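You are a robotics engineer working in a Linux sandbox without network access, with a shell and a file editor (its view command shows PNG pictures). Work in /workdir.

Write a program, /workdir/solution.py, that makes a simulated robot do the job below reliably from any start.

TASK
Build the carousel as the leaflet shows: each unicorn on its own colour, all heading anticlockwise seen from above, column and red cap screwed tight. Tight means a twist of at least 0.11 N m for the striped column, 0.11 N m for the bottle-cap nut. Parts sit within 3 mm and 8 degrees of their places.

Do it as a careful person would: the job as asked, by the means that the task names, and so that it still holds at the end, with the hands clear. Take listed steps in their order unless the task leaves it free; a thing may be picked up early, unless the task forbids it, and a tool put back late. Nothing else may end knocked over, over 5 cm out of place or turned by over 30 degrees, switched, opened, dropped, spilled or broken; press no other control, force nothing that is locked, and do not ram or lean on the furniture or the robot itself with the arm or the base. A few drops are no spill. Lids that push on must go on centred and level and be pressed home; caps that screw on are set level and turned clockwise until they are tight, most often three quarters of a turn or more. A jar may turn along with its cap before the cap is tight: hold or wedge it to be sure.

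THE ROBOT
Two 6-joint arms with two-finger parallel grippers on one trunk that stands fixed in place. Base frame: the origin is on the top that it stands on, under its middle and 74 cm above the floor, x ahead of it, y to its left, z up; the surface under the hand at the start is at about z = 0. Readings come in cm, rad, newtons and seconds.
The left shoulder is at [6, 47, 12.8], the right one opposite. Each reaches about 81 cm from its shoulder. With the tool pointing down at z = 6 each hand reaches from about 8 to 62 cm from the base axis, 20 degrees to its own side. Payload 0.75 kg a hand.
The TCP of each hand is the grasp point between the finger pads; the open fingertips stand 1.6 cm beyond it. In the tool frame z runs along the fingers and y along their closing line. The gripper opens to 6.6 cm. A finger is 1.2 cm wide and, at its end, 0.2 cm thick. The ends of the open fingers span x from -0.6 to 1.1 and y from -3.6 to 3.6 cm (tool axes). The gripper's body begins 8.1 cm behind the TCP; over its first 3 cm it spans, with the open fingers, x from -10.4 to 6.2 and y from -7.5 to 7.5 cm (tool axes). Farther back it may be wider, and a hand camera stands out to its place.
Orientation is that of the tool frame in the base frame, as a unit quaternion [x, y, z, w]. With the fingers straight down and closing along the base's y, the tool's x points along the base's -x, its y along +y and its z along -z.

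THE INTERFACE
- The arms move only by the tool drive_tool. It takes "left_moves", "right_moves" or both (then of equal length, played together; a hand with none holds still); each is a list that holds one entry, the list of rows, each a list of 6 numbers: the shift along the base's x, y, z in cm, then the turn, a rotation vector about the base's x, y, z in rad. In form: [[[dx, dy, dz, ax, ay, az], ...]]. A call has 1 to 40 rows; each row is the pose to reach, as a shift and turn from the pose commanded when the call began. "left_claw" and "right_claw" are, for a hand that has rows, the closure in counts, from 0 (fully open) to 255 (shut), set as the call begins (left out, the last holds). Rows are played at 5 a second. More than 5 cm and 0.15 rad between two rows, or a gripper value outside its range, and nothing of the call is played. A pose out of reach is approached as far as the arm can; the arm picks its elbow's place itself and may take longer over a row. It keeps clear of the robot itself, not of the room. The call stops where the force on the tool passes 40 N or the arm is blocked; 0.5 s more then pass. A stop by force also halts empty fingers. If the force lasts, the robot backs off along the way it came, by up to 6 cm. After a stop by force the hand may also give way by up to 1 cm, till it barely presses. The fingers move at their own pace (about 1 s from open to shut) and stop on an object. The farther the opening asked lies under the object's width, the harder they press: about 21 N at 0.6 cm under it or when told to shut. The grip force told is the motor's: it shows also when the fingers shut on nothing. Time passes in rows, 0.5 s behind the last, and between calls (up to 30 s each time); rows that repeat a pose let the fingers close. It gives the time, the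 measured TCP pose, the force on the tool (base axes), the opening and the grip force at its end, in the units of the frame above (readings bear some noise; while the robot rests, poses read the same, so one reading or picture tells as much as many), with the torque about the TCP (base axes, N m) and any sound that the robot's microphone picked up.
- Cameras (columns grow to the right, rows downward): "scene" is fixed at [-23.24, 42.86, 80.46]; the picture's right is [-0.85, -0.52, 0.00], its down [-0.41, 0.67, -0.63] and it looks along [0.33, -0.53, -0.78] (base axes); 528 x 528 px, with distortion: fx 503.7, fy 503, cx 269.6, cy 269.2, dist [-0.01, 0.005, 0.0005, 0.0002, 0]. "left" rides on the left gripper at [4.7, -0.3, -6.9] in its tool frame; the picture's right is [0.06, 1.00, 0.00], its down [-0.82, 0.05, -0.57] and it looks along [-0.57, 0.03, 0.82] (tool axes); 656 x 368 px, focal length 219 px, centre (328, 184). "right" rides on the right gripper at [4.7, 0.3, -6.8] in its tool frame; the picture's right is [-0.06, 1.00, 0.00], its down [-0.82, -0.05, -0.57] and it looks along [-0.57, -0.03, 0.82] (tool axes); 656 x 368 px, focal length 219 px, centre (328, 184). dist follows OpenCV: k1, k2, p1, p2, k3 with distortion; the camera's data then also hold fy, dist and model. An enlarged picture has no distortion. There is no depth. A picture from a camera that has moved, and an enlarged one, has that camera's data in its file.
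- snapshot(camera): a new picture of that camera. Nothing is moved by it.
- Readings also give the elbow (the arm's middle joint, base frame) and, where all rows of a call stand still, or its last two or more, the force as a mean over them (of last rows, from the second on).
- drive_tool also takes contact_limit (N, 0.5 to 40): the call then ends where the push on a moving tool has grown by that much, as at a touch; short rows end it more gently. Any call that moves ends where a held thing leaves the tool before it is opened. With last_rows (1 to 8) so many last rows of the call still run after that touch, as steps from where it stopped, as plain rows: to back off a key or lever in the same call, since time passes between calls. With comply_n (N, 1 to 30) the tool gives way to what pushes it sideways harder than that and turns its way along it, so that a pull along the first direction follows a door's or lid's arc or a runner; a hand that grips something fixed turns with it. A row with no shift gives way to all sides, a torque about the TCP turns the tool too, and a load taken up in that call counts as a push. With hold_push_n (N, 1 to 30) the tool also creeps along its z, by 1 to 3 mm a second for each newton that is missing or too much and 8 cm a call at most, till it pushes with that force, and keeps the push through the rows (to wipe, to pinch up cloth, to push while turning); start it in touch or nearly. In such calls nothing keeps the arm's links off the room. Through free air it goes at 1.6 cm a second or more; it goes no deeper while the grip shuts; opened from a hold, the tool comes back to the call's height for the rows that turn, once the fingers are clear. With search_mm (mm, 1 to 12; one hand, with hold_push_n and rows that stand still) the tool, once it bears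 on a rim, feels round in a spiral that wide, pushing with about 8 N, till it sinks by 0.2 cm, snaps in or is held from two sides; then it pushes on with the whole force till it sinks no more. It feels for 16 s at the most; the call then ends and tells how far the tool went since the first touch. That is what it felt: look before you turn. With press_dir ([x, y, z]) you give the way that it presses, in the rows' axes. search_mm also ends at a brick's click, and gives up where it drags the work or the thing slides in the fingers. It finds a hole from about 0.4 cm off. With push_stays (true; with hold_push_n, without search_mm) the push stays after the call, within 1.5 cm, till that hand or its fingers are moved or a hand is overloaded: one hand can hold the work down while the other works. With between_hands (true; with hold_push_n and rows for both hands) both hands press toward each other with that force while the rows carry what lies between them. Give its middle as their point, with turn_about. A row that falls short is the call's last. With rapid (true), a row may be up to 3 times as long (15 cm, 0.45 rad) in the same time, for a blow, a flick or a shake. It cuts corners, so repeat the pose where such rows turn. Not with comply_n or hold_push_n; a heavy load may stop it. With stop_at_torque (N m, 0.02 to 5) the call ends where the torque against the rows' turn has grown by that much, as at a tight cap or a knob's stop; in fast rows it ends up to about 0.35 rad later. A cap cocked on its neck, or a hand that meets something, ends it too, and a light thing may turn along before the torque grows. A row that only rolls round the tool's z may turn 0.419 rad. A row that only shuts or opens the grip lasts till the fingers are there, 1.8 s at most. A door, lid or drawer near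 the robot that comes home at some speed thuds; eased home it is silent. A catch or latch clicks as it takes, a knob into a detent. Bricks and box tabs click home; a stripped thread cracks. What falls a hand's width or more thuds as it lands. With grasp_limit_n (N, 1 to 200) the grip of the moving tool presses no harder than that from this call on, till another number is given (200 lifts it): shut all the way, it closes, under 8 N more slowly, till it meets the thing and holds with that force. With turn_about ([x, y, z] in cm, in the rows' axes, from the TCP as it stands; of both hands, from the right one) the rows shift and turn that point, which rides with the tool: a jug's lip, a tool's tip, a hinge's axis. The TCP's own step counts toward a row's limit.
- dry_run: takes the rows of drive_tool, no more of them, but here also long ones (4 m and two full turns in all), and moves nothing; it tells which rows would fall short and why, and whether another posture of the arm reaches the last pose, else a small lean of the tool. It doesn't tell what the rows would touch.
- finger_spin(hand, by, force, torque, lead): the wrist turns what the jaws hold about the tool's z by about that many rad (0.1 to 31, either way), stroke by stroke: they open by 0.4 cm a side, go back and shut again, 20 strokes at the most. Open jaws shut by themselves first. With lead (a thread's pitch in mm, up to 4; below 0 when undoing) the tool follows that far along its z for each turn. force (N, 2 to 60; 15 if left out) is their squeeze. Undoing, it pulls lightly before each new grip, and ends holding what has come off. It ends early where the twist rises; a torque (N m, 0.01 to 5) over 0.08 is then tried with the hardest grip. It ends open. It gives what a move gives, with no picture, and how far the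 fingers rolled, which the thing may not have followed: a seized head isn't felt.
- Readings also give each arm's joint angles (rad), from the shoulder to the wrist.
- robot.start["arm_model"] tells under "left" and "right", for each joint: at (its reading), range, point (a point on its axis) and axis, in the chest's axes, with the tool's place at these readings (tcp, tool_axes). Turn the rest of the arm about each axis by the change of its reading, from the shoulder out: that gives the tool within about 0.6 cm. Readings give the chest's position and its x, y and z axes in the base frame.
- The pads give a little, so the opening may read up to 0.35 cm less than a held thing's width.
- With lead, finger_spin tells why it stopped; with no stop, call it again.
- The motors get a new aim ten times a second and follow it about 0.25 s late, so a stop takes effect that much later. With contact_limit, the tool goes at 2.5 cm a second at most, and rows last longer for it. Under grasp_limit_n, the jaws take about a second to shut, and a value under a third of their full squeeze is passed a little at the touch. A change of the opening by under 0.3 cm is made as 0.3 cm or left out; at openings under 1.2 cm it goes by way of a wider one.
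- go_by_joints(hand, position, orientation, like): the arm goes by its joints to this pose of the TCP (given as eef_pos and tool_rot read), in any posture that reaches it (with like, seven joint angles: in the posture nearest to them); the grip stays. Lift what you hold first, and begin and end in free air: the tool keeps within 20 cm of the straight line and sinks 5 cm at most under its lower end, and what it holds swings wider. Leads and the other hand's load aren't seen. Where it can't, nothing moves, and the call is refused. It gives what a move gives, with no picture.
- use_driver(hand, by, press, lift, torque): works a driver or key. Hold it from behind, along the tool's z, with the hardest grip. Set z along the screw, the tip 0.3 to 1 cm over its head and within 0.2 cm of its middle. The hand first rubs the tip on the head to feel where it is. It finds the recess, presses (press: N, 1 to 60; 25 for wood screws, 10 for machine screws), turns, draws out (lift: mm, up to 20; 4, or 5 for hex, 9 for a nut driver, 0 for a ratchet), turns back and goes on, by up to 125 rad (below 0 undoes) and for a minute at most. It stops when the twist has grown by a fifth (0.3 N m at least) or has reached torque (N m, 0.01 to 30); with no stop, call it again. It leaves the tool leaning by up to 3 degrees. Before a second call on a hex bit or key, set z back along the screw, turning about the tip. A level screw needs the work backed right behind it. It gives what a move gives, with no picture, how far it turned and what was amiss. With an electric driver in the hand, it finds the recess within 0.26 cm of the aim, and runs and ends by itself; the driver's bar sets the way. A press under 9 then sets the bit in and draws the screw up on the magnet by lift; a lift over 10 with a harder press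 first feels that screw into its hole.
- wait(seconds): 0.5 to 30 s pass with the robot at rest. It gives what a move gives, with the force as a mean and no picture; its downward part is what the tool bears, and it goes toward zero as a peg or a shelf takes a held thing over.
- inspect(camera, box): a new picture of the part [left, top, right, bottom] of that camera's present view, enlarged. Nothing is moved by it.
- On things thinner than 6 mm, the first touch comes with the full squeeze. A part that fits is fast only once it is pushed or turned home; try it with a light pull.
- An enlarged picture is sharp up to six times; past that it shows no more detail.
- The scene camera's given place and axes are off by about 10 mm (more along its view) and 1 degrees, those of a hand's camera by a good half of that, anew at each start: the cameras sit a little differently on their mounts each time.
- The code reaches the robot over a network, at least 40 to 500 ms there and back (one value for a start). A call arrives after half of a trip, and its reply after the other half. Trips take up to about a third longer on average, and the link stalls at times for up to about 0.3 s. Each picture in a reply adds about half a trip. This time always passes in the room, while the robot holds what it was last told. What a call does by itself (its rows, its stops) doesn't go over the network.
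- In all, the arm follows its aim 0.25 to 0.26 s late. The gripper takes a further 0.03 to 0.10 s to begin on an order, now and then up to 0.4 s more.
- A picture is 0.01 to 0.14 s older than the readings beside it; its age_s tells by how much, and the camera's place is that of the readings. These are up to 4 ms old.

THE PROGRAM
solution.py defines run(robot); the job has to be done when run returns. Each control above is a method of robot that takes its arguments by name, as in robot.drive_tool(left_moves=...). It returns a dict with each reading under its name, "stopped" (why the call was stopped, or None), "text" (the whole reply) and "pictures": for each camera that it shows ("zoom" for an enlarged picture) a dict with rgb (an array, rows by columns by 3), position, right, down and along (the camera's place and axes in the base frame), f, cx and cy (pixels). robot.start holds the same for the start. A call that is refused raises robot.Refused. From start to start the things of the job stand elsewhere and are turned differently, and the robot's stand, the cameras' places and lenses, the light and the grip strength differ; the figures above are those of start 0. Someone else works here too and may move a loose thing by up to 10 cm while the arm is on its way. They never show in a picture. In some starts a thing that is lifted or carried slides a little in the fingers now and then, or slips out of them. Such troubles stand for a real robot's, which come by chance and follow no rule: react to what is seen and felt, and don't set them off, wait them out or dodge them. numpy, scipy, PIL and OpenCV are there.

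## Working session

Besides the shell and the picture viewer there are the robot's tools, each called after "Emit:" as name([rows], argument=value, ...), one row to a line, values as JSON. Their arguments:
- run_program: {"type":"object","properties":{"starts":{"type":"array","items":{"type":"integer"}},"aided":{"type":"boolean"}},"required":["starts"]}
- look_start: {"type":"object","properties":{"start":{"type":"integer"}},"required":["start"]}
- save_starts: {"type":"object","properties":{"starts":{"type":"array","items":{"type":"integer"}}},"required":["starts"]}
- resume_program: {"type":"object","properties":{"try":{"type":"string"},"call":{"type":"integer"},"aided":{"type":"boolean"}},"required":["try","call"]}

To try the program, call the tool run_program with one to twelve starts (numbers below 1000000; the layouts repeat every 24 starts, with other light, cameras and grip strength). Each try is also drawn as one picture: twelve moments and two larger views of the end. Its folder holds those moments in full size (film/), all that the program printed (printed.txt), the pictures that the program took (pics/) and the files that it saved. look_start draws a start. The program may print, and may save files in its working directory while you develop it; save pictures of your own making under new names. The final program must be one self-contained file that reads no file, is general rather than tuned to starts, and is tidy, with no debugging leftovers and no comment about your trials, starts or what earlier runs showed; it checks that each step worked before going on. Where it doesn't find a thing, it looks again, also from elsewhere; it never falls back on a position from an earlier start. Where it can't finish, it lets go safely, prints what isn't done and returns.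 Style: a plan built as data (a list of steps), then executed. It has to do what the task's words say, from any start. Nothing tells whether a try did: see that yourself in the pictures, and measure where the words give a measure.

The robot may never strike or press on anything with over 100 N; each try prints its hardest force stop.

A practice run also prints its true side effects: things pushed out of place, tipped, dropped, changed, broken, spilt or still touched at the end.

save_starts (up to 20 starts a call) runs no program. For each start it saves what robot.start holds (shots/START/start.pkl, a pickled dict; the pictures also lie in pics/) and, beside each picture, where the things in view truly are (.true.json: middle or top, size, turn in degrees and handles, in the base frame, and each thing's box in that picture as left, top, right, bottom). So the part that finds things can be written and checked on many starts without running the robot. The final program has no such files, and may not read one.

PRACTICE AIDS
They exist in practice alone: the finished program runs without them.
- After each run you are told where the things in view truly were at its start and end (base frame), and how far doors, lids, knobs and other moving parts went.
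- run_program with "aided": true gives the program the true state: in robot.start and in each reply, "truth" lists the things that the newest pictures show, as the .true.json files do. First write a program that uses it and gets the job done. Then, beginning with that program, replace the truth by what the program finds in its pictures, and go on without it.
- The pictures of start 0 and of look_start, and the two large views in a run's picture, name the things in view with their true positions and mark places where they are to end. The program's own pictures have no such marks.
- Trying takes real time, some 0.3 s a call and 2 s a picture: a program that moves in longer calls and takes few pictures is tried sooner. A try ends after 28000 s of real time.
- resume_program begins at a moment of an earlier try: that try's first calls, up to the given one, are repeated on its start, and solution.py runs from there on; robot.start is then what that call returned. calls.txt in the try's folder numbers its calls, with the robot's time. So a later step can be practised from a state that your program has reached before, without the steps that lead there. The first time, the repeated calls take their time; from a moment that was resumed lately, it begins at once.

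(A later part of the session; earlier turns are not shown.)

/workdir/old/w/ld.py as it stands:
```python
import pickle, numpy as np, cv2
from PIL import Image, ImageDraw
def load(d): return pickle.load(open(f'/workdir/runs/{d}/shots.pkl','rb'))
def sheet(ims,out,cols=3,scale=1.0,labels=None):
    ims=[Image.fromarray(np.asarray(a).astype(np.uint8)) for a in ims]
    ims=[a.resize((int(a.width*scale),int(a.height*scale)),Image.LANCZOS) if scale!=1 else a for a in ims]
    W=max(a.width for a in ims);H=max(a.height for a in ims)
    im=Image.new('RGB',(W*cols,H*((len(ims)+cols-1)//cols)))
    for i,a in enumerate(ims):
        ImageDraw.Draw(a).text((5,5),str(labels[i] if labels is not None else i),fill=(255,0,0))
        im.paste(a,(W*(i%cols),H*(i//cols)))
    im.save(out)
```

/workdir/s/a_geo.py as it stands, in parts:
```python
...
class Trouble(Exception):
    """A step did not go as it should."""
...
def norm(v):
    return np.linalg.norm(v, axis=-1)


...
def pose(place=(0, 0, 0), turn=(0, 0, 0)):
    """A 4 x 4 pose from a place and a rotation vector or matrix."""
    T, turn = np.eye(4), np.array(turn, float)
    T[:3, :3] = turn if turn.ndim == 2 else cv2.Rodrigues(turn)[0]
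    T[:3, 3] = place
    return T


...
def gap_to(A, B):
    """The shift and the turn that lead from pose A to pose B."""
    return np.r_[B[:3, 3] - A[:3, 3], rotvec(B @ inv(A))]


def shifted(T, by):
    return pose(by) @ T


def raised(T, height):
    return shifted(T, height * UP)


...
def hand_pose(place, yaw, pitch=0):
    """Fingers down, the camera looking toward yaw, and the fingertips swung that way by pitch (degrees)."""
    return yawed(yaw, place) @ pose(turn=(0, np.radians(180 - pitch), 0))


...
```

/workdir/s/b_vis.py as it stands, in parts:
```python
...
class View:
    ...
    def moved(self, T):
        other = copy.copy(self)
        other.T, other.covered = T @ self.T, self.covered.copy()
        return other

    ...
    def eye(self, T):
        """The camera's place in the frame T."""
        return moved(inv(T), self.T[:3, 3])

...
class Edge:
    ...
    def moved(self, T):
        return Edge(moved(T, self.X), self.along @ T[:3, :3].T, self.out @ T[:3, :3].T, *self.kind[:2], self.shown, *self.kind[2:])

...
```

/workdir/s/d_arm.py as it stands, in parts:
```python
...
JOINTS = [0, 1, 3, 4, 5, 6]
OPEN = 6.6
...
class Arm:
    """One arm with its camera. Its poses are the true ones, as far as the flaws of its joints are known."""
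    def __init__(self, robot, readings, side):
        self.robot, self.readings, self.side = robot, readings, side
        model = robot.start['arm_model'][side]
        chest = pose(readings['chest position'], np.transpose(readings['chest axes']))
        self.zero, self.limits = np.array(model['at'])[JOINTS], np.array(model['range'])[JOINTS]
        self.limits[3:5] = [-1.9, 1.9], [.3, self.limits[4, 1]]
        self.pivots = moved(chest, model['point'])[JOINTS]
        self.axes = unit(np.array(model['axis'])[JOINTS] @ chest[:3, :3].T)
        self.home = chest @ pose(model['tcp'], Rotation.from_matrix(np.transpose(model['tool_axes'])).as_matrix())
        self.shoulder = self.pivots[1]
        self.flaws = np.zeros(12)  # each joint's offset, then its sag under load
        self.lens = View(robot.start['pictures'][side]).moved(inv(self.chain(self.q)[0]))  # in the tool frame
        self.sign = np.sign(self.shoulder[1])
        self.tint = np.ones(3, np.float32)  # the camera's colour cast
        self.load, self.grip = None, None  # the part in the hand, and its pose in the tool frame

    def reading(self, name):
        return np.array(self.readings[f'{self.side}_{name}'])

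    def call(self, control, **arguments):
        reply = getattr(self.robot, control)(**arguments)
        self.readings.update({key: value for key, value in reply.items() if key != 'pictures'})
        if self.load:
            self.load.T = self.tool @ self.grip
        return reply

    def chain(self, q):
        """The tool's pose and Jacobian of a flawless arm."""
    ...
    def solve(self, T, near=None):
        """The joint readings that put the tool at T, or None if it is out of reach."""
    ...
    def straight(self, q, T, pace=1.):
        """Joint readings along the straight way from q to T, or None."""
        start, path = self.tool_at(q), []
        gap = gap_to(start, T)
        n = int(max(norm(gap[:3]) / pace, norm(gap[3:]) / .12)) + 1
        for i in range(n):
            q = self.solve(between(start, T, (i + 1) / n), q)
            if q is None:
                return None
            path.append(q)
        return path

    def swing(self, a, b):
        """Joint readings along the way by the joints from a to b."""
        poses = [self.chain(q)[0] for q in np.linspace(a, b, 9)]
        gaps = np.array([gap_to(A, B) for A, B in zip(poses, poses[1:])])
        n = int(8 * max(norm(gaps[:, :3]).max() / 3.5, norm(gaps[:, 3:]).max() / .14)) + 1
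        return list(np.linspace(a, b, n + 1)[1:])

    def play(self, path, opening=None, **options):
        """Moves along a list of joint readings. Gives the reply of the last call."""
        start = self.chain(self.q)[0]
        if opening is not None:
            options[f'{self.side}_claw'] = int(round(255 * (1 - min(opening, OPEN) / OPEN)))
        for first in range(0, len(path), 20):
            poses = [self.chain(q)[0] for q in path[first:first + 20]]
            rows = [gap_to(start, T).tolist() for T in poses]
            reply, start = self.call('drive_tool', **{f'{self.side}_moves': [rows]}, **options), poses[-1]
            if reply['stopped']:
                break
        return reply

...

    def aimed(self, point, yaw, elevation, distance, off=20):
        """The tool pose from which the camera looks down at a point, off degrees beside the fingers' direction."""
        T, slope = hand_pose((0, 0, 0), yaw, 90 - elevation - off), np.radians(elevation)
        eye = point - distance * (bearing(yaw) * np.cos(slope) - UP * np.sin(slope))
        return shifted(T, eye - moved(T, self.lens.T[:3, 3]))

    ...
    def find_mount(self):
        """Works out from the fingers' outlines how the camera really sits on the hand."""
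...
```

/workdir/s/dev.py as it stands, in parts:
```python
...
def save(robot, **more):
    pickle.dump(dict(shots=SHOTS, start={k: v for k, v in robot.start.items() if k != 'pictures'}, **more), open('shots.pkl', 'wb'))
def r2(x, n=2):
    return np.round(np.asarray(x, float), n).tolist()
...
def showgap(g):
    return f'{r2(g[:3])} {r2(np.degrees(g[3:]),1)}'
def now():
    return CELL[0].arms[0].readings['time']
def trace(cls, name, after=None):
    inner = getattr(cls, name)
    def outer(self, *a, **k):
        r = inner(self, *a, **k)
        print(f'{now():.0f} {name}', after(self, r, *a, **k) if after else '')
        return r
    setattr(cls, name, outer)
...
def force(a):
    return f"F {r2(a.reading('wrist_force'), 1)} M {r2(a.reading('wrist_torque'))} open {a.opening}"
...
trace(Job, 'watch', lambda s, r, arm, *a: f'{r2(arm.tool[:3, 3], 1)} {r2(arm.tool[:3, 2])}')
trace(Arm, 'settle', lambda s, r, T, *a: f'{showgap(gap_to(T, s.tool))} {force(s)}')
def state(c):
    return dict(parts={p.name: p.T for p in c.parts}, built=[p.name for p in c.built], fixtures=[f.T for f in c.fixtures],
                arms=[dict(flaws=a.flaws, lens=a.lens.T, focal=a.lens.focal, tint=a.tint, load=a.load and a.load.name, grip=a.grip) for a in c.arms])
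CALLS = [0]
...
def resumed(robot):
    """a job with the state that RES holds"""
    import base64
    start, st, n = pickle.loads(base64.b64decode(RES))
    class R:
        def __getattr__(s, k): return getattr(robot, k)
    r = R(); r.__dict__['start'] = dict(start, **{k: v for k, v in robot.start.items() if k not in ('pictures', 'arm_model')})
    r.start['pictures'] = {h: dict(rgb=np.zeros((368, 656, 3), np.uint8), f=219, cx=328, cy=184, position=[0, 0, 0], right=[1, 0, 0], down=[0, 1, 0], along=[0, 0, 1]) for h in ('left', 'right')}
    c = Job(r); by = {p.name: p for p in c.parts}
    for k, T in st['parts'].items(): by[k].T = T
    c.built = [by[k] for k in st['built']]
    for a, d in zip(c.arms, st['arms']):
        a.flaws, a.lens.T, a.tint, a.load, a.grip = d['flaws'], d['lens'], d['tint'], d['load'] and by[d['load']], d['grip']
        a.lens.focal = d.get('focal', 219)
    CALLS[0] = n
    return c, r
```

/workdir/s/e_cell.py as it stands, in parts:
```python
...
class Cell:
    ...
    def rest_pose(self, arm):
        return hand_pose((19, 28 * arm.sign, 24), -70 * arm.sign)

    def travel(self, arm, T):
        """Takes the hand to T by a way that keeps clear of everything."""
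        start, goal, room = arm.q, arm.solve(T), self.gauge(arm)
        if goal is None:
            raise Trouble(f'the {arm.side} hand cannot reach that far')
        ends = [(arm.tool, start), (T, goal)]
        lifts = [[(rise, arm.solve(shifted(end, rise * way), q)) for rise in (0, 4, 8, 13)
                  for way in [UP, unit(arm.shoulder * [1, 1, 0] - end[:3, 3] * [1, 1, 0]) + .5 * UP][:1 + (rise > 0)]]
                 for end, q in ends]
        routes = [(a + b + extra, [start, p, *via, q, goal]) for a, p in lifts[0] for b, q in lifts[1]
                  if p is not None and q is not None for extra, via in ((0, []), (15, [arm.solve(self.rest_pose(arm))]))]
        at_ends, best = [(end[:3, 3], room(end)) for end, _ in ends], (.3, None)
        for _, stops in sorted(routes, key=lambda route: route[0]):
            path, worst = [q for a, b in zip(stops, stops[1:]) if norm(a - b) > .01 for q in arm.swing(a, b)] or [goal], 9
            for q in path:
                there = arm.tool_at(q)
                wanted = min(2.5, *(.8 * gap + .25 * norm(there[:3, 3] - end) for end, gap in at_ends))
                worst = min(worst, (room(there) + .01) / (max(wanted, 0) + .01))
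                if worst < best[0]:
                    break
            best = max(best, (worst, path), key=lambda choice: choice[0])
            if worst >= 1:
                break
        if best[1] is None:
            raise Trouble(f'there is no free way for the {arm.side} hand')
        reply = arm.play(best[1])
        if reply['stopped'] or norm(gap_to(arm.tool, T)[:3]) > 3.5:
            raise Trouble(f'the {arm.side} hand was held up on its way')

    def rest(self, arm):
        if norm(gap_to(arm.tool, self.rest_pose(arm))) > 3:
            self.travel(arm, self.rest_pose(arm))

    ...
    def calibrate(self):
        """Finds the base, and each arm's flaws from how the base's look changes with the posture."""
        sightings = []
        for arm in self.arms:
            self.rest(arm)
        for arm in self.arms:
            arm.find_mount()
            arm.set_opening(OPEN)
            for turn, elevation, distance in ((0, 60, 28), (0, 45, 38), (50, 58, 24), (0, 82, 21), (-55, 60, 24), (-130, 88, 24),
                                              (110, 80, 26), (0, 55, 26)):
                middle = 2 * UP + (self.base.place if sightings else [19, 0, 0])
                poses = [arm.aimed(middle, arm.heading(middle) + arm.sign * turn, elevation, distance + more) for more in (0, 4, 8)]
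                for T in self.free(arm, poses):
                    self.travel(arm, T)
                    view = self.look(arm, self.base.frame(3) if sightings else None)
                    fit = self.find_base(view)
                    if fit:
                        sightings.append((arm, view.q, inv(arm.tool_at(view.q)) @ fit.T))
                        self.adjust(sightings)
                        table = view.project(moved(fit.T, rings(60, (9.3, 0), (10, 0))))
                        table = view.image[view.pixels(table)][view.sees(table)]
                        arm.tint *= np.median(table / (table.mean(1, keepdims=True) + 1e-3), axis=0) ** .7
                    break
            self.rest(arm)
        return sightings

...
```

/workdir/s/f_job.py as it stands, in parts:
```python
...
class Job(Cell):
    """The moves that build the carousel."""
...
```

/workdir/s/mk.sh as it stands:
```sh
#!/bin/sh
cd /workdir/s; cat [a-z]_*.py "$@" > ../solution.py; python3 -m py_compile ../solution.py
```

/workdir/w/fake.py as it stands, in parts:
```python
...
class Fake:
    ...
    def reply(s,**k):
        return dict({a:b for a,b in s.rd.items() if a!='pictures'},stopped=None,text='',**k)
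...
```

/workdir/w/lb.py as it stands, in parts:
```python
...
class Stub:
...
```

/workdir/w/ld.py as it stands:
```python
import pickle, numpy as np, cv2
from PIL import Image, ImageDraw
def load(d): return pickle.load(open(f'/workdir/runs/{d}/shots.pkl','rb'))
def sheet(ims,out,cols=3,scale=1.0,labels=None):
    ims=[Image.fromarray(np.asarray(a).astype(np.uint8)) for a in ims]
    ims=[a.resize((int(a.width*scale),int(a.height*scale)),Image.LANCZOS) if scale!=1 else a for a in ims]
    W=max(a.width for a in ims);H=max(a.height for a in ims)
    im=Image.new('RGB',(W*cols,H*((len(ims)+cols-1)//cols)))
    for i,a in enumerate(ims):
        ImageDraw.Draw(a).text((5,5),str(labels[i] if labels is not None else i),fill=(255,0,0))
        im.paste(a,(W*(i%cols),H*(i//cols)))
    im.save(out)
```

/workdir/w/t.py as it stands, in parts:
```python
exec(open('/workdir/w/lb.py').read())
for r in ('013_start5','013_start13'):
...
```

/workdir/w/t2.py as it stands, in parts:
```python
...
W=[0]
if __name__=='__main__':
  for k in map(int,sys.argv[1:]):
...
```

View /workdir/w/a.png

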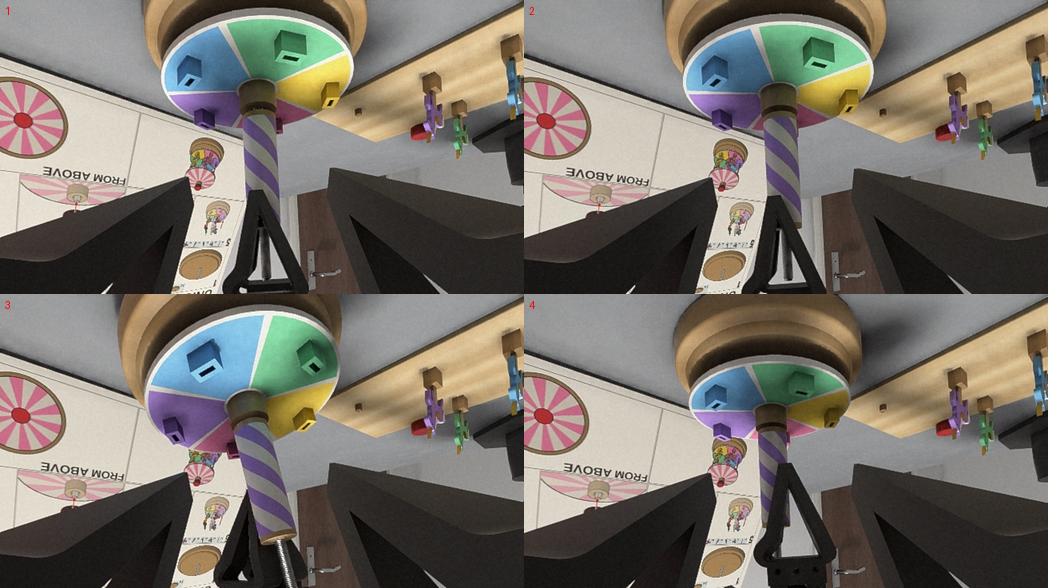

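```bash
cd /workdir/s; cat > exp7.py <<'EOF'
def run(robot):
    c = Job(robot); rng = np.random.default_rng(1); LOG = []
    try:
        for x, y, z, yaw, pitch in ((24, 14, 24, -70, 0), (12, 24, 20, -90, 25), (22, 13, 19, -140, 25), (12, 30, 24, 10, 0)):
            q0 = []
            for a in c.arms:
                T = hand_pose((x, y * a.sign, z), yaw * a.sign, pitch); q0.append(a.solve(T))
            for a, q in zip(c.arms, q0):
                a.play(a.swing(a.q, q))
            for a, q in zip(c.arms, q0):
                T = a.chain(q)[0]
                a.call('go_by_joints', hand=a.side, position=T[:3, 3].tolist(), orientation=Rotation.from_matrix(T[:3, :3]).as_quat().tolist(), like=a.reading('joint angles').tolist())
            u = [q.copy() for q in q0]; off = np.zeros((2, 6)); L = []
            rec = lambda rows: L.append((now(), rows, [{k: a.reading(k) for k in ('eef_pos', 'tool_rot', 'joint angles', 'wrist_force', 'wrist_torque')} for a in c.arms]))
            rec([[q] for q in u])
            for k in range(50):
                if k > 5:
                    change = rng.random((2, 6)) < .35
                    off = np.where(change, rng.normal(size=(2, 6)) * np.array([.008, .02, .014, .012, .014, .012]) * (1 if k < 30 else 2), off)
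                n = 2 if k < 42 else 8
                rows = [list(np.linspace(u[i], q0[i] + off[i], n + 1)[1:]) if n > 2 else [q0[i] + off[i]] * 2 for i in range(2)]
                c.arms[0].call('drive_tool', **{f'{a.side}_moves': [[gap_to(a.chain(u[i])[0], a.chain(q)[0]).tolist() for q in rows[i]]] for i, a in enumerate(c.arms)})
                u = [r[-1] for r in rows]; rec(rows)
            LOG.append(L)
    except Exception:
        traceback.print_exc()
    save(robot, log=LOG)
EOF
./mk.sh dev.py exp7.py
```

```text
(no output)
```

Emit:
run_program(starts=[5,13,2], aided=true)

```text
start 5: the program ran to its end; ended at 348 s after 216 calls; force stops 0; side effects: none; picture: runs/020_start5/film.png
truly, at the start (base frame, cm): carousel base middle [20.3, -2.3, 3.8], turned -42.0 degrees; wooden spacer middle [17.1, 22.8, 1.3], turned -81.0 degrees; carousel deck middle [4.9, -23.8, 1.6], turned 95.0 degrees; pink carousel unicorn middle [7.9, 24.0, 4.2], turned -90.0 degrees; yellow carousel unicorn middle [1.9, 24.0, 4.2], turned -90.0 degrees; green carousel unicorn middle [13.9, 24.0, 4.2], turned -90.0 degrees; blue carousel unicorn middle [7.9, 15.0, 4.2], turned -90.0 degrees; purple carousel unicorn middle [13.9, 15.0, 4.2], turned -90.0 degrees; striped canopy middle [22.2, -27.0, 3.0], turned 89.0 degrees; striped column middle [22.0, 15.0, 6.8], turned 90.0 degrees; bottle-cap nut middle [19.3, 27.7, 1.3], turned 121.0 degrees; carousel leaflet middle [45.5, -6.5, 13.3], turned -96.0 degrees; rider board middle [12.5, 19.5, 1.1], turned -90.0 degrees; canopy board middle [13.4, -26.9, 0.3], turned -91.0 degrees
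truly, at the end (base frame, cm): carousel base middle [20.3, -2.3, 3.8], turned -42.0 degrees; wooden spacer middle [17.1, 22.8, 1.3], turned -81.0 degrees; carousel deck middle [4.9, -23.8, 1.6], turned 95.0 degrees; pink carousel unicorn middle [7.9, 24.0, 4.2], turned -90.0 degrees; yellow carousel unicorn middle [1.9, 24.0, 4.2], turned -90.0 degrees; green carousel unicorn middle [13.9, 24.0, 4.2], turned -90.0 degrees; blue carousel unicorn middle [7.9, 15.0, 4.2], turned -90.0 degrees; purple carousel unicorn middle [13.9, 15.0, 4.2], turned -90.0 degrees; striped canopy middle [22.2, -27.0, 3.0], turned 89.0 degrees; striped column middle [22.0, 15.0, 6.8], turned 90.0 degrees; bottle-cap nut middle [19.3, 27.7, 1.3], turned 121.0 degrees; canopy board middle [13.4, -26.9, 0.3], turned -91.0 degrees; rider board middle [12.5, 19.5, 1.1], turned -90.0 degrees; carousel leaflet middle [45.5, -6.5, 13.3], turned -96.0 degrees

start 13: the program ran to its end; ended at 265 s after 216 calls; force stops 0; side effects: none; picture: runs/020_start13/film.png
truly, at the start (base frame, cm): carousel base middle [17.5, -1.0, 3.8], turned -107.0 degrees; wooden spacer middle [-1.3, 27.8, 1.1], turned 147.0 degrees; carousel deck middle [0.9, -29.6, 1.6], turned -78.0 degrees; pink carousel unicorn middle [8.7, 24.5, 4.2], turned -92.0 degrees; yellow carousel unicorn middle [2.7, 24.7, 4.2], turned -92.0 degrees; green carousel unicorn middle [14.7, 24.3, 4.2], turned -92.0 degrees; blue carousel unicorn middle [8.4, 15.5, 4.2], turned -92.0 degrees; purple carousel unicorn middle [14.4, 15.3, 4.2], turned -92.0 degrees; striped canopy middle [23.2, -27.5, 3.0], turned -171.0 degrees; striped column middle [22.5, 15.0, 6.8], turned 88.0 degrees; bottle-cap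 nut middle [20.8, 26.9, 1.3], turned -113.0 degrees; carousel leaflet middle [43.4, 4.0, 13.3], turned -91.0 degrees; rider board middle [13.1, 19.8, 1.1], turned -92.0 degrees; canopy board middle [12.5, -23.4, 0.3], turned -85.0 degrees
truly, at the end (base frame, cm): carousel base middle [17.5, -1.0, 3.8], turned -107.0 degrees; wooden spacer middle [-1.3, 27.8, 1.1], turned 147.0 degrees; carousel deck middle [0.9, -29.6, 1.6], turned -78.0 degrees; pink carousel unicorn middle [8.7, 24.5, 4.2], turned -92.0 degrees; yellow carousel unicorn middle [2.7, 24.7, 4.2], turned -92.0 degrees; green carousel unicorn middle [14.7, 24.3, 4.2], turned -92.0 degrees; blue carousel unicorn middle [8.4, 15.5, 4.2], turned -92.0 degrees; purple carousel unicorn middle [14.4, 15.3, 4.2], turned -92.0 degrees; striped canopy middle [23.2, -27.5, 3.0], turned -171.0 degrees; striped column middle [22.5, 15.0, 6.8], turned 88.0 degrees; bottle-cap nut middle [20.8, 26.9, 1.3], turned -113.0 degrees; canopy board middle [12.5, -23.4, 0.3], turned -85.0 degrees; rider board middle [13.1, 19.8, 1.1], turned -92.0 degrees; carousel leaflet middle [43.4, 4.0, 13.3], turned -91.0 degrees

start 2: the program ran to its end; ended at 265 s after 216 calls; force stops 0; side effects: none; picture: runs/020_start2/film.png
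truly, at the start (base frame, cm): carousel base middle [19.3, 0.0, 3.8], turned -85.0 degrees; wooden spacer middle [-1.8, 22.2, 1.1], turned -110.0 degrees; carousel deck middle [3.9, -25.3, 1.6], turned -70.0 degrees; pink carousel unicorn middle [8.5, 25.7, 4.2], turned -90.0 degrees; yellow carousel unicorn middle [2.5, 25.7, 4.2], turned -90.0 degrees; green carousel unicorn middle [14.5, 25.6, 4.2], turned -90.0 degrees; blue carousel unicorn middle [8.5, 16.7, 4.2], turned -90.0 degrees; purple carousel unicorn middle [14.5, 16.6, 4.2], turned -90.0 degrees; striped canopy middle [22.8, -35.4, 2.9], turned 1.0 degrees; striped column middle [22.6, 16.6, 6.8], turned 90.0 degrees; bottle-cap nut middle [8.3, 33.7, 0.7], turned 132.0 degrees; carousel leaflet middle [43.2, 4.4, 13.3], turned -96.0 degrees; rider board middle [13.1, 21.2, 1.1], turned -90.0 degrees; canopy board middle [12.7, -25.3, 0.3], turned -90.0 degrees
truly, at the end (base frame, cm): carousel base middle [19.3, 0.0, 3.8], turned -85.0 degrees; wooden spacer middle [-1.8, 22.2, 1.1], turned -110.0 degrees; carousel deck middle [3.9, -25.3, 1.6], turned -70.0 degrees; pink carousel unicorn middle [8.5, 25.7, 4.2], turned -90.0 degrees; yellow carousel unicorn middle [2.5, 25.7, 4.2], turned -90.0 degrees; green carousel unicorn middle [14.5, 25.6, 4.2], turned -90.0 degrees; blue carousel unicorn middle [8.5, 16.7, 4.2], turned -90.0 degrees; purple carousel unicorn middle [14.5, 16.6, 4.2], turned -90.0 degrees; striped canopy middle [22.8, -35.4, 2.9], turned 1.0 degrees; striped column middle [22.6, 16.6, 6.8], turned 90.0 degrees; bottle-cap nut middle [8.3, 33.7, 0.7], turned 132.0 degrees; canopy board middle [12.7, -25.3, 0.3], turned -90.0 degrees; rider board middle [13.1, 21.2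, 1.1], turned -90.0 degrees; carousel leaflet middle [43.2, 4.4, 13.3], turned -96.0 degrees
```

```bash
cd /workdir; cat > w/id.py <<'EOF'
exec(open('/workdir/w/lb.py').read())
def qfull(a,r):
    q=r['joint angles'][JOINTS]; T,J=a.chain(q)
    miss=gap_to(T,pose(r['eef_pos'],Rotation.from_quat(r['tool_rot']).as_matrix()))
    W=np.repeat([1/.004,1/.0006],3)
    return q+np.linalg.lstsq(np.r_[J*W[:,None],np.eye(6)/.0005],np.r_[miss*W,np.zeros(6)],rcond=None)[0]
def sim(x,L,i,j,q0):
    f,tau,s,lag=x; q=q0; out=[]; u=L[0][1][i][-1][j]
    for k in range(1,len(L)):
        rows=[r[j] for r in L[k][1][i]]; n=len(rows); dur=L[k][0]-L[k-1][0]
        t=np.arange(0,dur,.02); t0=dur-.5-.2*n+.15
        U=np.interp(t,t0+.2*np.arange(n+1),[u]+rows); u=rows[-1]
        for v in U:
            d=v+s-q; c=min(max(d,-f),f); q+=c*min(1,.02/tau)+(d-c)*min(1,.02/lag)
        out.append(q)
    return np.array(out)
if __name__=='__main__':
  for run in ('020_start5','020_start13','020_start2'):
    D=load(run); c=Job(Stub(D))
    for i,a in enumerate(c.arms):
        for L in D['log'][::2 if run!='020_start5' else 1]:
            Q=np.array([qfull(a,l[2][i]) for l in L]); txt=f'{run[9:]:>2} {a.side[0]} q2,3 {Q[0,1]:5.2f} {Q[0,2]:4.2f} '
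            for j in range(6):
                r=least_squares(lambda x:(sim([*x,.1],L,i,j,Q[0,j])-Q[1:,j])*1000,[.012,3,0],x_scale=[.01,2,.01],bounds=([.001,.05,-.1],[.08,60,.1]),max_nfev=25)
                txt+='|%3.0f %4.1f %3.0f e%.1f '%(r.x[0]*1000,r.x[1],r.x[2]*1000,np.std(r.fun))
            print(txt)
EOF
python3 w/id.py
```

```text
 5 l q2,3  0.06 1.46 |  3  0.9  -1 e1.2 | 17 22.7  15 e2.4 |  6  9.7   6 e2.4 |  3  4.0   1 e1.8 |  4  3.6   1 e2.3 |  3 47.0  -1 e2.1 
 5 l q2,3 -0.68 2.31 |  4  0.6   1 e2.9 |  8 15.4   5 e2.2 |  7  7.0   7 e1.4 | 21  0.4  -2 e2.8 |  6  2.8   1 e2.3 |  4  4.1   1 e4.5 
 5 l q2,3  0.03 1.72 |  3  8.1  -0 e1.3 | 14 51.8  16 e1.3 |  9  4.4   8 e1.9 |  4  2.5  -3 e2.0 |  6  2.0  -1 e2.3 |  5  0.6  -1 e2.5 
 5 l q2,3 -0.58 2.07 |  3  1.6  -1 e3.3 | 10 13.2   6 e1.8 |  8 14.7   7 e1.6 |  3  8.6  -0 e1.3 |  8  1.7   0 e1.5 |  3  5.7   0 e3.4 
 5 r q2,3  0.08 1.46 |  2 44.8  -1 e1.4 | 20 16.1  19 e1.5 |  6 17.6   6 e2.2 |  3  4.0  -0 e1.7 |  8  2.3  -1 e3.6 |  4 10.2  -0 e1.9 
 5 r q2,3 -0.68 2.30 |  2  4.2  -2 e3.3 | 12 21.9   5 e1.3 |  8  6.9   6 e2.3 |  2 22.1  -1 e2.6 |  3  6.6   2 e3.0 |  1 32.9  -2 e4.4 
 5 r q2,3  0.03 1.74 |  3  4.8   0 e1.6 | 17 39.7  18 e2.7 |  9  9.6   4 e1.9 |  5  2.7  -4 e1.3 |  6  2.3  -1 e2.1 |  4  8.6  -0 e2.6 
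 5 r q2,3 -0.57 2.06 |  5  0.5  -1 e3.1 | 12 29.2   7 e2.6 |  8  7.1   6 e2.1 |  4  4.3  -0 e1.5 |  5  3.6   1 e1.7 |  6  1.6  -1 e3.2 
13 l q2,3  0.08 1.46 |  2 26.6  -0 e1.5 | 15 27.2  16 e1.3 |  9  5.4   7 e2.0 |  3  2.5  -1 e1.7 | 18  0.5  -1 e2.4 |  5  7.9  -0 e2.2 
13 l q2,3  0.03 1.73 |  3  7.8   0 e1.2 | 13 25.3  17 e1.9 |  8  5.7   6 e1.4 |  4  2.3  -3 e1.7 |  3  2.1  -1 e2.2 |  5  1.4   0 e2.3 
13 r q2,3  0.08 1.46 |  3  3.6  -0 e1.3 | 17 31.1  15 e1.5 |  6  6.1   7 e2.8 |  2  1.5  -0 e1.4 |  3 18.3  -1 e2.2 |  2 16.0  -0 e2.0 
13 r q2,3  0.03 1.74 |  2  6.1  -1 e1.2 | 15 19.4  17 e1.9 |  7  2.7   6 e1.7 |  1  5.3  -4 e1.6 |  8  0.8   1 e1.6 |  2  5.3  -1 e2.7 
 2 l q2,3  0.08 1.46 |  3  3.0   0 e1.1 | 16 13.1  19 e1.5 |  8  5.4   5 e1.4 | 18  0.4  -0 e1.5 |  7  0.9   0 e2.4 |  3  3.5   1 e1.7 
 2 l q2,3  0.03 1.73 |  3  8.8  -0 e1.2 | 13 53.7  17 e0.9 |  6  8.4   6 e1.1 |  4  1.0  -3 e1.9 |  4  5.5  -0 e1.6 |  7  0.7  -1 e2.4 
 2 r q2,3  0.08 1.46 |  2  2.7   0 e1.2 | 16 28.6  17 e1.3 |  6  6.2   6 e1.1 |  2  2.1  -0 e1.9 |  8  1.0   1 e1.7 |  6  2.2  -0 e1.9 
 2 r q2,3  0.03 1.74 |  3  3.5  -1 e1.5 | 16 25.8  17 e2.1 |  6  8.0   6 e1.2 |  2  4.7  -3 e1.7 |  7  1.3   0 e1.8 |  3 10.9  -0 e2.4 
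```

```bash
cd /workdir; cat > w/t.py <<'EOF'
__name__='x'
exec(open('/workdir/w/id.py').read())
D=load('020_start13'); c=Job(Stub(D)); i=0; a=c.arms[0]; L=D['log'][0]
Q=np.array([qfull(a,l[2][i]) for l in L]); U=np.array([l[1][i][-1] for l in L]); q0=U[0]
for k in range(len(L)): print('%5.1f '%(L[k][0]-L[0][0])+' | '.join('%3.0f %5.1f'%((U[k,j]-q0[j])*1000,(Q[k,j]-q0[j])*1000) for j in range(6)))
EOF
python3 w/t.py
```

```text
  0.0   0  -3.0 |   0  25.3 |   0   0.9 |   0   2.4 |   0   0.1 |   0  -3.6
  1.0   0  -3.0 |   0  25.1 |   0   1.2 |   0   2.4 |   0   0.3 |   0  -3.6
  2.0   0  -2.8 |   0  24.8 |   0   1.6 |   0   2.5 |   0   0.1 |   0  -3.5
  3.0   0  -2.7 |   0  24.6 |   0   1.9 |   0   2.5 |   0   0.3 |   0  -3.5
  4.0   0  -2.5 |   0  24.5 |   0   2.0 |   0   2.6 |   0   0.4 |   0  -3.4
  4.9   0  -2.8 |   0  23.4 |   0   2.7 |   0   2.5 |   0   0.5 |   0  -3.5
  5.9   0  -2.8 |   0  23.4 |   0   2.7 |   0   2.5 |   0   0.5 |   0  -3.5
  6.9   0  -2.7 |   0  23.3 |  -7   2.4 |   0   1.0 |   1   1.1 |   0  -3.5
  7.9   0  -2.7 |   0  23.0 |  -7   2.2 |   2   2.1 |   2   0.1 |   0  -3.5
  8.9  -3  -2.3 |   0  23.4 |  -7   1.6 |   2   3.1 | -16  -9.5 |   0  -3.3
  9.9  -3  -3.7 |   0  23.1 |  -7   1.8 |  -8  -5.7 | -16 -12.9 |   0  -5.2
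 10.9 -12  -8.7 |   0  23.5 |  -7   0.4 |  -8  -8.2 | -16 -16.7 |   0  -3.1
 11.8 -12  -9.0 |   0  22.7 |  -7   1.1 |  -8  -8.3 | -16 -17.5 |   0  -3.3
 12.8 -12  -9.1 |   0  22.1 |  23  19.4 |  -8  -8.5 | -16 -17.1 | -26 -17.5
 13.8  -9  -9.0 |   0  21.5 |  23  23.1 |  -8  -9.2 | -16 -17.4 | -26 -17.4
 14.8  -9  -8.8 | -21  10.3 |  23  22.8 |  -8  -9.1 | -16 -15.3 | -15 -17.3
 15.8  -4  -5.6 | -21   8.4 |  23  26.6 | -14 -14.2 | -16 -18.3 |   4   3.3
 16.8  -4  -3.8 |  -7   8.1 |  23  27.0 |   3  -1.5 | -10 -15.8 |   8   4.8
 17.7 -20 -15.6 |  62  59.2 |  23  28.9 |   3  -0.0 |  12   4.3 |  -0   3.3
 18.7 -20 -18.0 |  13  49.8 |  25  29.3 |  -4  -0.9 |  12   9.9 |  -0   0.4
 19.8 -20 -18.4 |  13  46.5 |  25  30.3 |  -4  -3.3 |  -3  -0.3 | -13  -5.7
 20.8 -20 -18.5 |  13  44.0 |   1  18.2 |  -4  -3.5 |  -8  -7.8 |  11   4.2
 21.8 -20 -18.6 |  13  43.5 |   1  17.2 |  -4  -3.6 |  -8  -7.5 |  11   4.2
 22.8 -20 -20.4 |  13  42.8 |  -3   8.9 | -20 -17.4 |  -8  -7.6 |  11   8.6
 23.7 -20 -20.6 | -14  18.2 |  -3   7.5 |   1   1.9 |  -2  -4.1 |   1   4.6
 24.7 -20 -19.2 | -14  16.2 |  -3   7.0 |  17  10.1 |  12   9.8 |   1   4.0
 25.7  -3  -4.3 |   5  16.6 |  -3   5.7 |  17  12.5 |  -3   1.7 |   1   3.1
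 26.7  -1  -4.4 | -16  15.8 | -17  -1.3 |  17  14.3 |  16  10.2 |   3   3.7
 27.7  -1  -3.9 | -16  15.3 | -12  -3.3 |  17  14.5 |  11  10.9 |   3   4.0
 28.6  -1  -3.6 | -16  14.3 |  17  12.0 |  12  14.0 |  11  10.7 |   3   4.0
 29.6  -1  -3.7 | -16  14.1 |  15  15.5 |  11  12.1 |  -7  -9.9 |   1   3.3
 30.6  -1  -3.5 | -16  13.5 |  15  16.6 |  11  12.2 |  -7 -10.3 |   1   3.4
 31.6 -23 -17.7 | -21   9.5 |  15  17.9 |  11  11.8 |  -7  -9.9 |   1   3.5
 32.6 -30 -31.6 | -21   8.2 |  15  19.1 |  11  14.0 |  -7 -10.5 |   1  -0.5
 33.6 -30 -30.2 | -21   8.5 |  28  29.0 |  11   8.7 |  -7  -9.2 | -51 -43.6
 34.5 -30 -30.1 | -21   8.1 |  28  30.1 |  11   8.5 |  -7  -9.4 | -51 -44.2
 35.6  -9  -9.2 | -21   7.3 | -16   2.1 | -21 -16.9 | -65 -59.0 | -51 -47.5
 36.6  16  16.1 |  37  37.4 | -16  -0.1 | -21 -22.6 |   8   3.2 | -51 -49.7
 37.6  19  16.9 |  37  37.6 | -16  -0.5 |  -9 -13.6 |   8   3.1 | -35 -39.8
 38.5  19  17.0 |  37  39.9 | -16  -1.8 |  -9 -10.5 |  -8  -8.1 |  36  32.2
 39.5  21  19.9 |  37  41.4 | -16  -2.2 |  -9 -10.4 |  -8  -9.4 | -43 -33.2
 40.5  21  20.5 | -15  16.7 | -16  -3.0 |  -9 -10.7 |  -9  -9.3 | -43 -39.0
 41.5  21  20.3 | -15  14.5 | -16  -4.8 |   0  -3.1 | -61 -50.4 | -43 -44.1
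 43.7  23  20.9 |   1  14.1 | -16  -6.5 |   0  -2.8 | -36 -38.6 | -43 -45.1
 45.8  -9  -5.1 |   1  13.7 | -16  -7.0 |  51  46.6 |   5   0.1 | -43 -43.6
 48.0  12   9.2 |   1  14.3 | -16  -7.8 |  51  51.0 |   5   5.5 |   3  -3.4
 50.2  12   9.3 |   1  14.7 | -16  -9.2 |  51  51.2 |   5   6.3 |   3  -3.3
 52.4  12  11.8 |   1  14.4 | -16  -9.5 | -28 -27.7 |   5   4.8 | -21 -16.4
 54.6  -4   1.8 |   1  14.7 | -16 -10.1 |  53  46.4 |   5   6.7 | -21 -18.3
 56.8  -4  -1.2 |   1  14.9 | -16 -10.9 |  53  50.4 | -40 -31.8 | -46 -40.5
 59.0  -4  -1.6 |   1  14.9 | -16 -12.3 |  53  50.6 | -40 -32.0 | -46 -40.6
```

```bash
cd /workdir/s; python3 - <<'EOF'
p='d_arm.py'; s=open(p).read()
a=s.index("    def play(self, path"); b=s.index("    def aimed(self")
new='''    def droop(self, q):
        """By how much the joints rest off their command, and the half width of their friction."""
        sag = np.array([0, .0155 + .016 * q[1], .0065, 0, 0, 0])
        return sag + self.trim, np.array([.003, .006 + .6 * sag[1], .007, .003, .005, .004])

    def anchor(self):
        """Gives the arm a known command that leaves it where it is."""
        self.aim = self.q - self.droop(self.q)[0]
        T = self.chain(self.aim)[0]
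        try:
            self.call('go_by_joints', hand=self.side, position=T[:3, 3].tolist(), like=self.reading('joint angles').tolist(),
                      orientation=Rotation.from_matrix(T[:3, :3]).as_quat().tolist())
        except self.robot.Refused:
            pass

    def command(self, aims, opening=None, **options):
        """Plays a list of joint commands. Tells why it was stopped, if it was."""
        if opening is not None:
            options[f'{self.side}_claw'] = int(round(255 * (1 - min(opening, OPEN) / OPEN)))
        for first in range(0, len(aims), 24):
            start, batch = self.chain(self.aim)[0], aims[first:first + 24]
            rows = [gap_to(start, self.chain(aim)[0]).tolist() for aim in batch]
            stopped, self.aim = self.call('drive_tool', **{f'{self.side}_moves': [rows]}, **options)['stopped'], batch[-1]
            if stopped:
                self.anchor()
                return stopped

    def play(self, path, **options):
        """Moves along a list of joint readings, with the joints' sag and friction made up for."""
        path = [self.q, *path, path[-1]]
        steps = np.diff(path[:-1], axis=0)
        aims = []
        for q, step in zip(path, [steps[0], *steps, steps[-1]]):
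            sag, friction = self.droop(q)
            aims.append(q - sag + .9 * friction * np.clip(step / (.2 * np.abs(step[:5]).max() + .0003), -1, 1))
        return self.command(aims + [path[-1] - sag], **options)

    def slide(self, T, pace=1., **options):
        path = self.straight(self.q, T, pace)
        if path is None:
            raise Trouble(f'the {self.side} hand cannot reach that far')
        return self.play(path, **options)

    def set_opening(self, opening, **options):
        self.command([self.aim] * (6 if abs(opening - self.opening) > 2.5 else 4), opening, **options)

    def settle(self, T, within=.05, point=(0, 0, 0)):
        """Comes to rest with this point of the tool frame where the pose T has it. Gives how far off it stays."""
        if norm(gap_to(self.tool, T) * np.repeat([1, 15], 3)) > .5:
            self.slide(T, .7)
        goal, push = self.solve(T, self.q), np.zeros(6)
        if goal is None:
            raise Trouble(f'the {self.side} hand cannot reach that far')
        for attempt in range(12):
            q, tool = self.q, self.tool
            off, J = moved(T, point) - moved(tool, point), self.chain(q)[1]
            J = J[:3] + np.cross(J[3:].T, tool[:3, :3] @ point).T
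            miss = (goal - q) * (np.abs(goal - q) > .003) * [0, 0, 0, 1, 1, 1] * (attempt < 4)
            if norm(off * [1, 1, .3]) < within and not miss.any():
                break
            miss[:3] = np.linalg.solve(J[:, :3], off - J @ miss)
            miss *= np.abs(miss) * norm(J.T * [1, 1, .3]) + (np.arange(6) > 2) > within / 3
            wanted = .7 * self.droop(q)[1] * np.sign(miss)
            if self.command([self.aim + .8 * miss + wanted - push] * 2):
                return 9
            push = wanted
        if push.any():
            self.command([self.aim - push])
        self.trim += self.q - self.aim - self.droop(self.q)[0]
        return norm((moved(T, point) - moved(self.tool, point))[:2])

'''
s=s[:a]+new+s[b:]
s=s.replace("norm(gaps[:, 3:]).max() / .14)","norm(gaps[:, 3:]).max() / .115)").replace("norm(gap[3:]) / .12)","norm(gap[3:]) / .1)")
s=s.replace("        self.load, self.grip = None, None","        self.aim, self.trim = self.q, np.zeros(6)  # the joints' command, and how far off it they were found to rest\n        self.load, self.grip = None, None")
open(p,'w').write(s)
p='e_cell.py'; s=open(p).read()
s=s.replace("""        reply = arm.play(best[1])
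        if reply['stopped'] or norm""","""        arm.trim *= 0
        if arm.play(best[1]) or norm""")
s=s.replace("""        for arm in self.arms:
            self.rest(arm)
        for arm in self.arms:
            arm.find_mount()""","""        for arm in self.arms:
            arm.anchor()
            self.rest(arm)
        for arm in self.arms:
            arm.find_mount()""")
open(p,'w').write(s)
p='dev.py'; s=open(p).read()
s=s.replace("""trace(Arm, 'settle', lambda s, r, T, *a: f'{showgap(gap_to(T, s.tool))} {force(s)}')
""","")
s+='''_settle = Arm.settle
def _settle2(self, T, *a, **k):
    n = CALLS[0]; r = _settle(self, T, *a, **k)
    print(f'{now():.0f} settle n{CALLS[0] - n} r {r:.3f} {showgap(gap_to(T, self.tool))} trim {r2(self.trim * 1000, 0)}')
    return r
Arm.settle = _settle2
'''
s=s.replace("load=a.load and a.load.name, grip=a.grip)","load=a.load and a.load.name, grip=a.grip, aim=a.aim, trim=a.trim)")
s=s.replace("        a.lens.focal = d.get('focal', 219)\n","        a.lens.focal, a.aim, a.trim = d['focal'], d['aim'], d['trim']\n")
open(p,'w').write(s)
EOF
cat > exp7.py <<'EOF'
def run(robot):
    c = Job(robot); rng = np.random.default_rng(1)
    try:
        a = c.arms[0]
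        for b in c.arms:
            b.anchor(); b.play(b.swing(b.q, b.solve(c.rest_pose(b))))
        for x, y, z, yaw, pitch in ((24, 14, 24, -70, 0), (12, 24, 20, -90, 25), (22, -2, 19, -140, 25), (20, -2, 19, -80, 0), (20, -8, 19, -40, 30)):
            T = hand_pose((x, y, z), yaw, pitch)
            a.trim *= 0
            a.play(a.swing(a.q, a.solve(T))); print('went', showgap(gap_to(T, a.tool)))
            p = np.array([0, 0, 5.])
            off = lambda T: r2(moved(a.tool, p) - moved(T, p))
            for d in ((0, 0, 0), (.1, 0, 0), (0, -.1, 0)):
                T = shifted(T, d); a.settle(T, .02, p)
            a.call('wait', seconds=4); txt = f'   wait {off(T)}'
            for dz in (-.3, -1, 1.3):
                T = raised(T, dz); a.slide(T, .2); txt += f' dz {dz} {off(T)}'
            print(txt)
    except Exception:
        traceback.print_exc()
EOF
./mk.sh dev.py exp7.py
```

```text
(no output)
```

Emit:
run_program(starts=[5], aided=true)

```text
start 5: the program ran to its end; ended at 314 s after 195 calls; force stops 0; side effects: none; picture: runs/021_start5/film.png
truly, at the start (base frame, cm): carousel base middle [20.3, -2.3, 3.8], turned -42.0 degrees; wooden spacer middle [17.1, 22.8, 1.3], turned -81.0 degrees; carousel deck middle [4.9, -23.8, 1.6], turned 95.0 degrees; pink carousel unicorn middle [7.9, 24.0, 4.2], turned -90.0 degrees; yellow carousel unicorn middle [1.9, 24.0, 4.2], turned -90.0 degrees; green carousel unicorn middle [13.9, 24.0, 4.2], turned -90.0 degrees; blue carousel unicorn middle [7.9, 15.0, 4.2], turned -90.0 degrees; purple carousel unicorn middle [13.9, 15.0, 4.2], turned -90.0 degrees; striped canopy middle [22.2, -27.0, 3.0], turned 89.0 degrees; striped column middle [22.0, 15.0, 6.8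], turned 90.0 degrees; bottle-cap nut middle [19.3, 27.7, 1.3], turned 121.0 degrees; carousel leaflet middle [45.5, -6.5, 13.3], turned -96.0 degrees; rider board middle [12.5, 19.5, 1.1], turned -90.0 degrees; canopy board middle [13.4, -26.9, 0.3], turned -91.0 degrees
truly, at the end (base frame, cm): carousel base middle [20.3, -2.3, 3.8], turned -42.0 degrees; wooden spacer middle [17.1, 22.8, 1.3], turned -81.0 degrees; carousel deck middle [4.9, -23.8, 1.6], turned 95.0 degrees; pink carousel unicorn middle [7.9, 24.0, 4.2], turned -90.0 degrees; yellow carousel unicorn middle [1.9, 24.0, 4.2], turned -90.0 degrees; green carousel unicorn middle [13.9, 24.0, 4.2], turned -90.0 degrees; blue carousel unicorn middle [7.9, 15.0, 4.2], turned -90.0 degrees; purple carousel unicorn middle [13.9, 15.0, 4.2], turned -90.0 degrees; striped canopy middle [22.2, -27.0, 3.0], turned 89.0 degrees; striped column middle [22.0, 15.0, 6.8], turned 90.0 degrees; bottle-cap nut middle [19.3, 27.7, 1.3], turned 121.0 degrees; canopy board middle [13.4, -26.9, 0.3], turned -91.0 degrees; carousel leaflet middle [45.5, -6.5, 13.3], turned -96.0 degrees; rider board middle [12.5, 19.5, 1.1], turned -90.0 degrees
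went [0.01, -0.05, 0.16] [0.1, -0.0, 0.0]
30 settle n13 r 0.044 [0.02, 0.0, 0.05] [-0.4, -0.1, 0.3] trim [-0.0, 6.0, -2.0, 2.0, -0.0, 3.0]
39 settle n7 r 0.029 [-0.0, 0.02, 0.01] [0.1, 0.1, 0.3] trim [2.0, -3.0, -0.0, 0.0, 1.0, 5.0]
51 settle n9 r 0.009 [-0.0, 0.0, -0.02] [-0.1, 0.1, -0.0] trim [-2.0, 4.0, -0.0, 2.0, -2.0, -1.0]
   wait [-0.0, 0.01, -0.04] dz -0.3 [0.03, 0.04, 0.02] dz -1 [-0.01, 0.02, 0.08] dz 1.3 [-0.03, 0.06, -0.14]
went [0.16, -0.08, -0.14] [0.4, -0.1, -0.1]
84 settle n13 r 0.057 [-0.04, 0.01, 0.03] [-0.2, 0.2, 0.1] trim [-4.0, 3.0, 1.0, 2.0, -0.0, -0.0]
102 settle n13 r 0.096 [0.08, 0.05, 0.02] [0.0, 0.2, 0.5] trim [-1.0, -2.0, 0.0, 0.0, 3.0, 0.0]
111 settle n7 r 0.036 [-0.01, -0.03, 0.02] [-0.0, -0.1, -0.3] trim [-4.0, -7.0, 3.0, 2.0, 2.0, -8.0]
   wait [-0.0, -0.08, 0.06] dz -0.3 [-0.01, -0.12, 0.11] dz -1 [0.04, -0.06, 0.09] dz 1.3 [-0.09, -0.02, -0.26]
went [0.02, 0.11, 0.3] [-0.1, -0.3, -0.1]
137 settle n7 r 0.015 [0.01, 0.01, 0.01] [-0.1, -0.0, 0.1] trim [0.0, 2.0, 8.0, -2.0, -4.0, -3.0]
155 settle n13 r 0.047 [0.05, -0.01, 0.0] [-0.0, 0.1, 0.1] trim [-1.0, -4.0, 2.0, -1.0, 0.0, -3.0]
171 settle n12 r 0.021 [-0.02, 0.0, 0.09] [-0.1, -0.1, -0.2] trim [1.0, -5.0, 4.0, -2.0, -0.0, -2.0]
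   wait [-0.0, 0.03, 0.05] dz -0.3 [-0.02, 0.09, -0.03] dz -1 [0.04, 0.01, 0.01] dz 1.3 [-0.0, 0.04, 0.2]
went [-0.0, 0.07, -0.01] [0.0, -0.1, -0.0]
204 settle n13 r 0.109 [-0.04, 0.09, -0.02] [0.1, 0.0, 0.1] trim [2.0, -4.0, 11.0, -0.0, -2.0, 2.0]
222 settle n13 r 0.154 [-0.0, 0.11, -0.33] [0.5, 0.1, -0.2] trim [-0.0, 3.0, 1.0, 0.0, -1.0, -2.0]
232 settle n7 r 0.003 [0.01, 0.0, 0.06] [-0.0, 0.1, -0.1] trim [-1.0, -6.0, 4.0, 2.0, -1.0, -4.0]
   wait [0.01, -0.05, 0.1] dz -0.3 [-0.03, 0.01, -0.19] dz -1 [0.04, -0.11, -0.45] dz 1.3 [-0.08, -0.01, -0.01]
went [-0.12, 0.03, -0.31] [0.1, 0.1, -0.2]
266 settle n13 r 0.040 [0.05, -0.01, 0.18] [-0.2, 0.2, -0.0] trim [-0.0, -5.0, 1.0, 6.0, 1.0, -4.0]
284 settle n13 r 0.058 [-0.0, 0.06, 0.04] [-0.0, -0.3, -0.1] trim [2.0, 6.0, 3.0, -1.0, 1.0, -0.0]
302 settle n13 r 0.061 [-0.04, 0.04, -0.06] [0.2, -0.1, -0.2] trim [2.0, 3.0, 6.0, -1.0, -1.0, 1.0]
   wait [-0.07, 0.03, 0.01] dz -0.3 [0.0, -0.06, 0.1] dz -1 [-0.01, -0.13, 0.48] dz 1.3 [0.07, -0.0, 0.14]
```

```bash
cd /workdir; head -12 runs/021_start5/printed.txt
```

```text
went [0.01, -0.05, 0.16] [0.1, -0.0, 0.0]
30 settle n13 r 0.044 [0.02, 0.0, 0.05] [-0.4, -0.1, 0.3] trim [-0.0, 6.0, -2.0, 2.0, -0.0, 3.0]
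39 settle n7 r 0.029 [-0.0, 0.02, 0.01] [0.1, 0.1, 0.3] trim [2.0, -3.0, -0.0, 0.0, 1.0, 5.0]
51 settle n9 r 0.009 [-0.0, 0.0, -0.02] [-0.1, 0.1, -0.0] trim [-2.0, 4.0, -0.0, 2.0, -2.0, -1.0]
   wait [-0.0, 0.01, -0.04] dz -0.3 [0.03, 0.04, 0.02] dz -1 [-0.01, 0.02, 0.08] dz 1.3 [-0.03, 0.06, -0.14]
went [0.16, -0.08, -0.14] [0.4, -0.1, -0.1]
84 settle n13 r 0.057 [-0.04, 0.01, 0.03] [-0.2, 0.2, 0.1] trim [-4.0, 3.0, 1.0, 2.0, -0.0, -0.0]
102 settle n13 r 0.096 [0.08, 0.05, 0.02] [0.0, 0.2, 0.5] trim [-1.0, -2.0, 0.0, 0.0, 3.0, 0.0]
111 settle n7 r 0.036 [-0.01, -0.03, 0.02] [-0.0, -0.1, -0.3] trim [-4.0, -7.0, 3.0, 2.0, 2.0, -8.0]
   wait [-0.0, -0.08, 0.06] dz -0.3 [-0.01, -0.12, 0.11] dz -1 [0.04, -0.06, 0.09] dz 1.3 [-0.09, -0.02, -0.26]
went [0.02, 0.11, 0.3] [-0.1, -0.3, -0.1]
137 settle n7 r 0.015 [0.01, 0.01, 0.01] [-0.1, -0.0, 0.1] trim [0.0, 2.0, 8.0, -2.0, -4.0, -3.0]
```

```bash
cd /workdir/s; cat > exp7.py <<'EOF'
def run(robot):
    c = Job(robot); rng = np.random.default_rng(1)
    try:
        a = c.arms[0]
        for b in c.arms:
            b.anchor(); b.play(b.swing(b.q, b.solve(c.rest_pose(b))))
        inner = Arm.command
        def cmd(self, aims, *x, **k):
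            q, u = self.q, self.aim; r = inner(self, aims, *x, **k)
            print('  du', np.round((self.aim - u) * 1000, 1), 'dq', np.round((self.q - q) * 1000, 1), r2(moved(a.tool, p) - moved(T, p)))
            return r
        np.set_printoptions(formatter={'float': lambda v: '%4.1f' % v})
        for x, y, z, yaw, pitch in ((20, -2, 19, -80, 0),):
            T = hand_pose((x, y, z), yaw, pitch)
            a.play(a.swing(a.q, a.solve(T))); print('went', showgap(gap_to(T, a.tool)))
            p = np.array([0, 0, 5.])
            Arm.command = cmd
            for k in range(4): a.command([a.aim] * 2)
            a.settle(T, .02, p)
            for k in range(3): a.command([a.aim] * 2)
            for j, d in ((0, .001), (2, .002), (2, -.002), (0, -.001)):
                for k in range(6): a.command([a.aim + np.eye(6)[j] * d] * 2)
    except Exception:
        traceback.print_exc()
EOF
./mk.sh dev.py exp7.py
```

```text
(no output)
```

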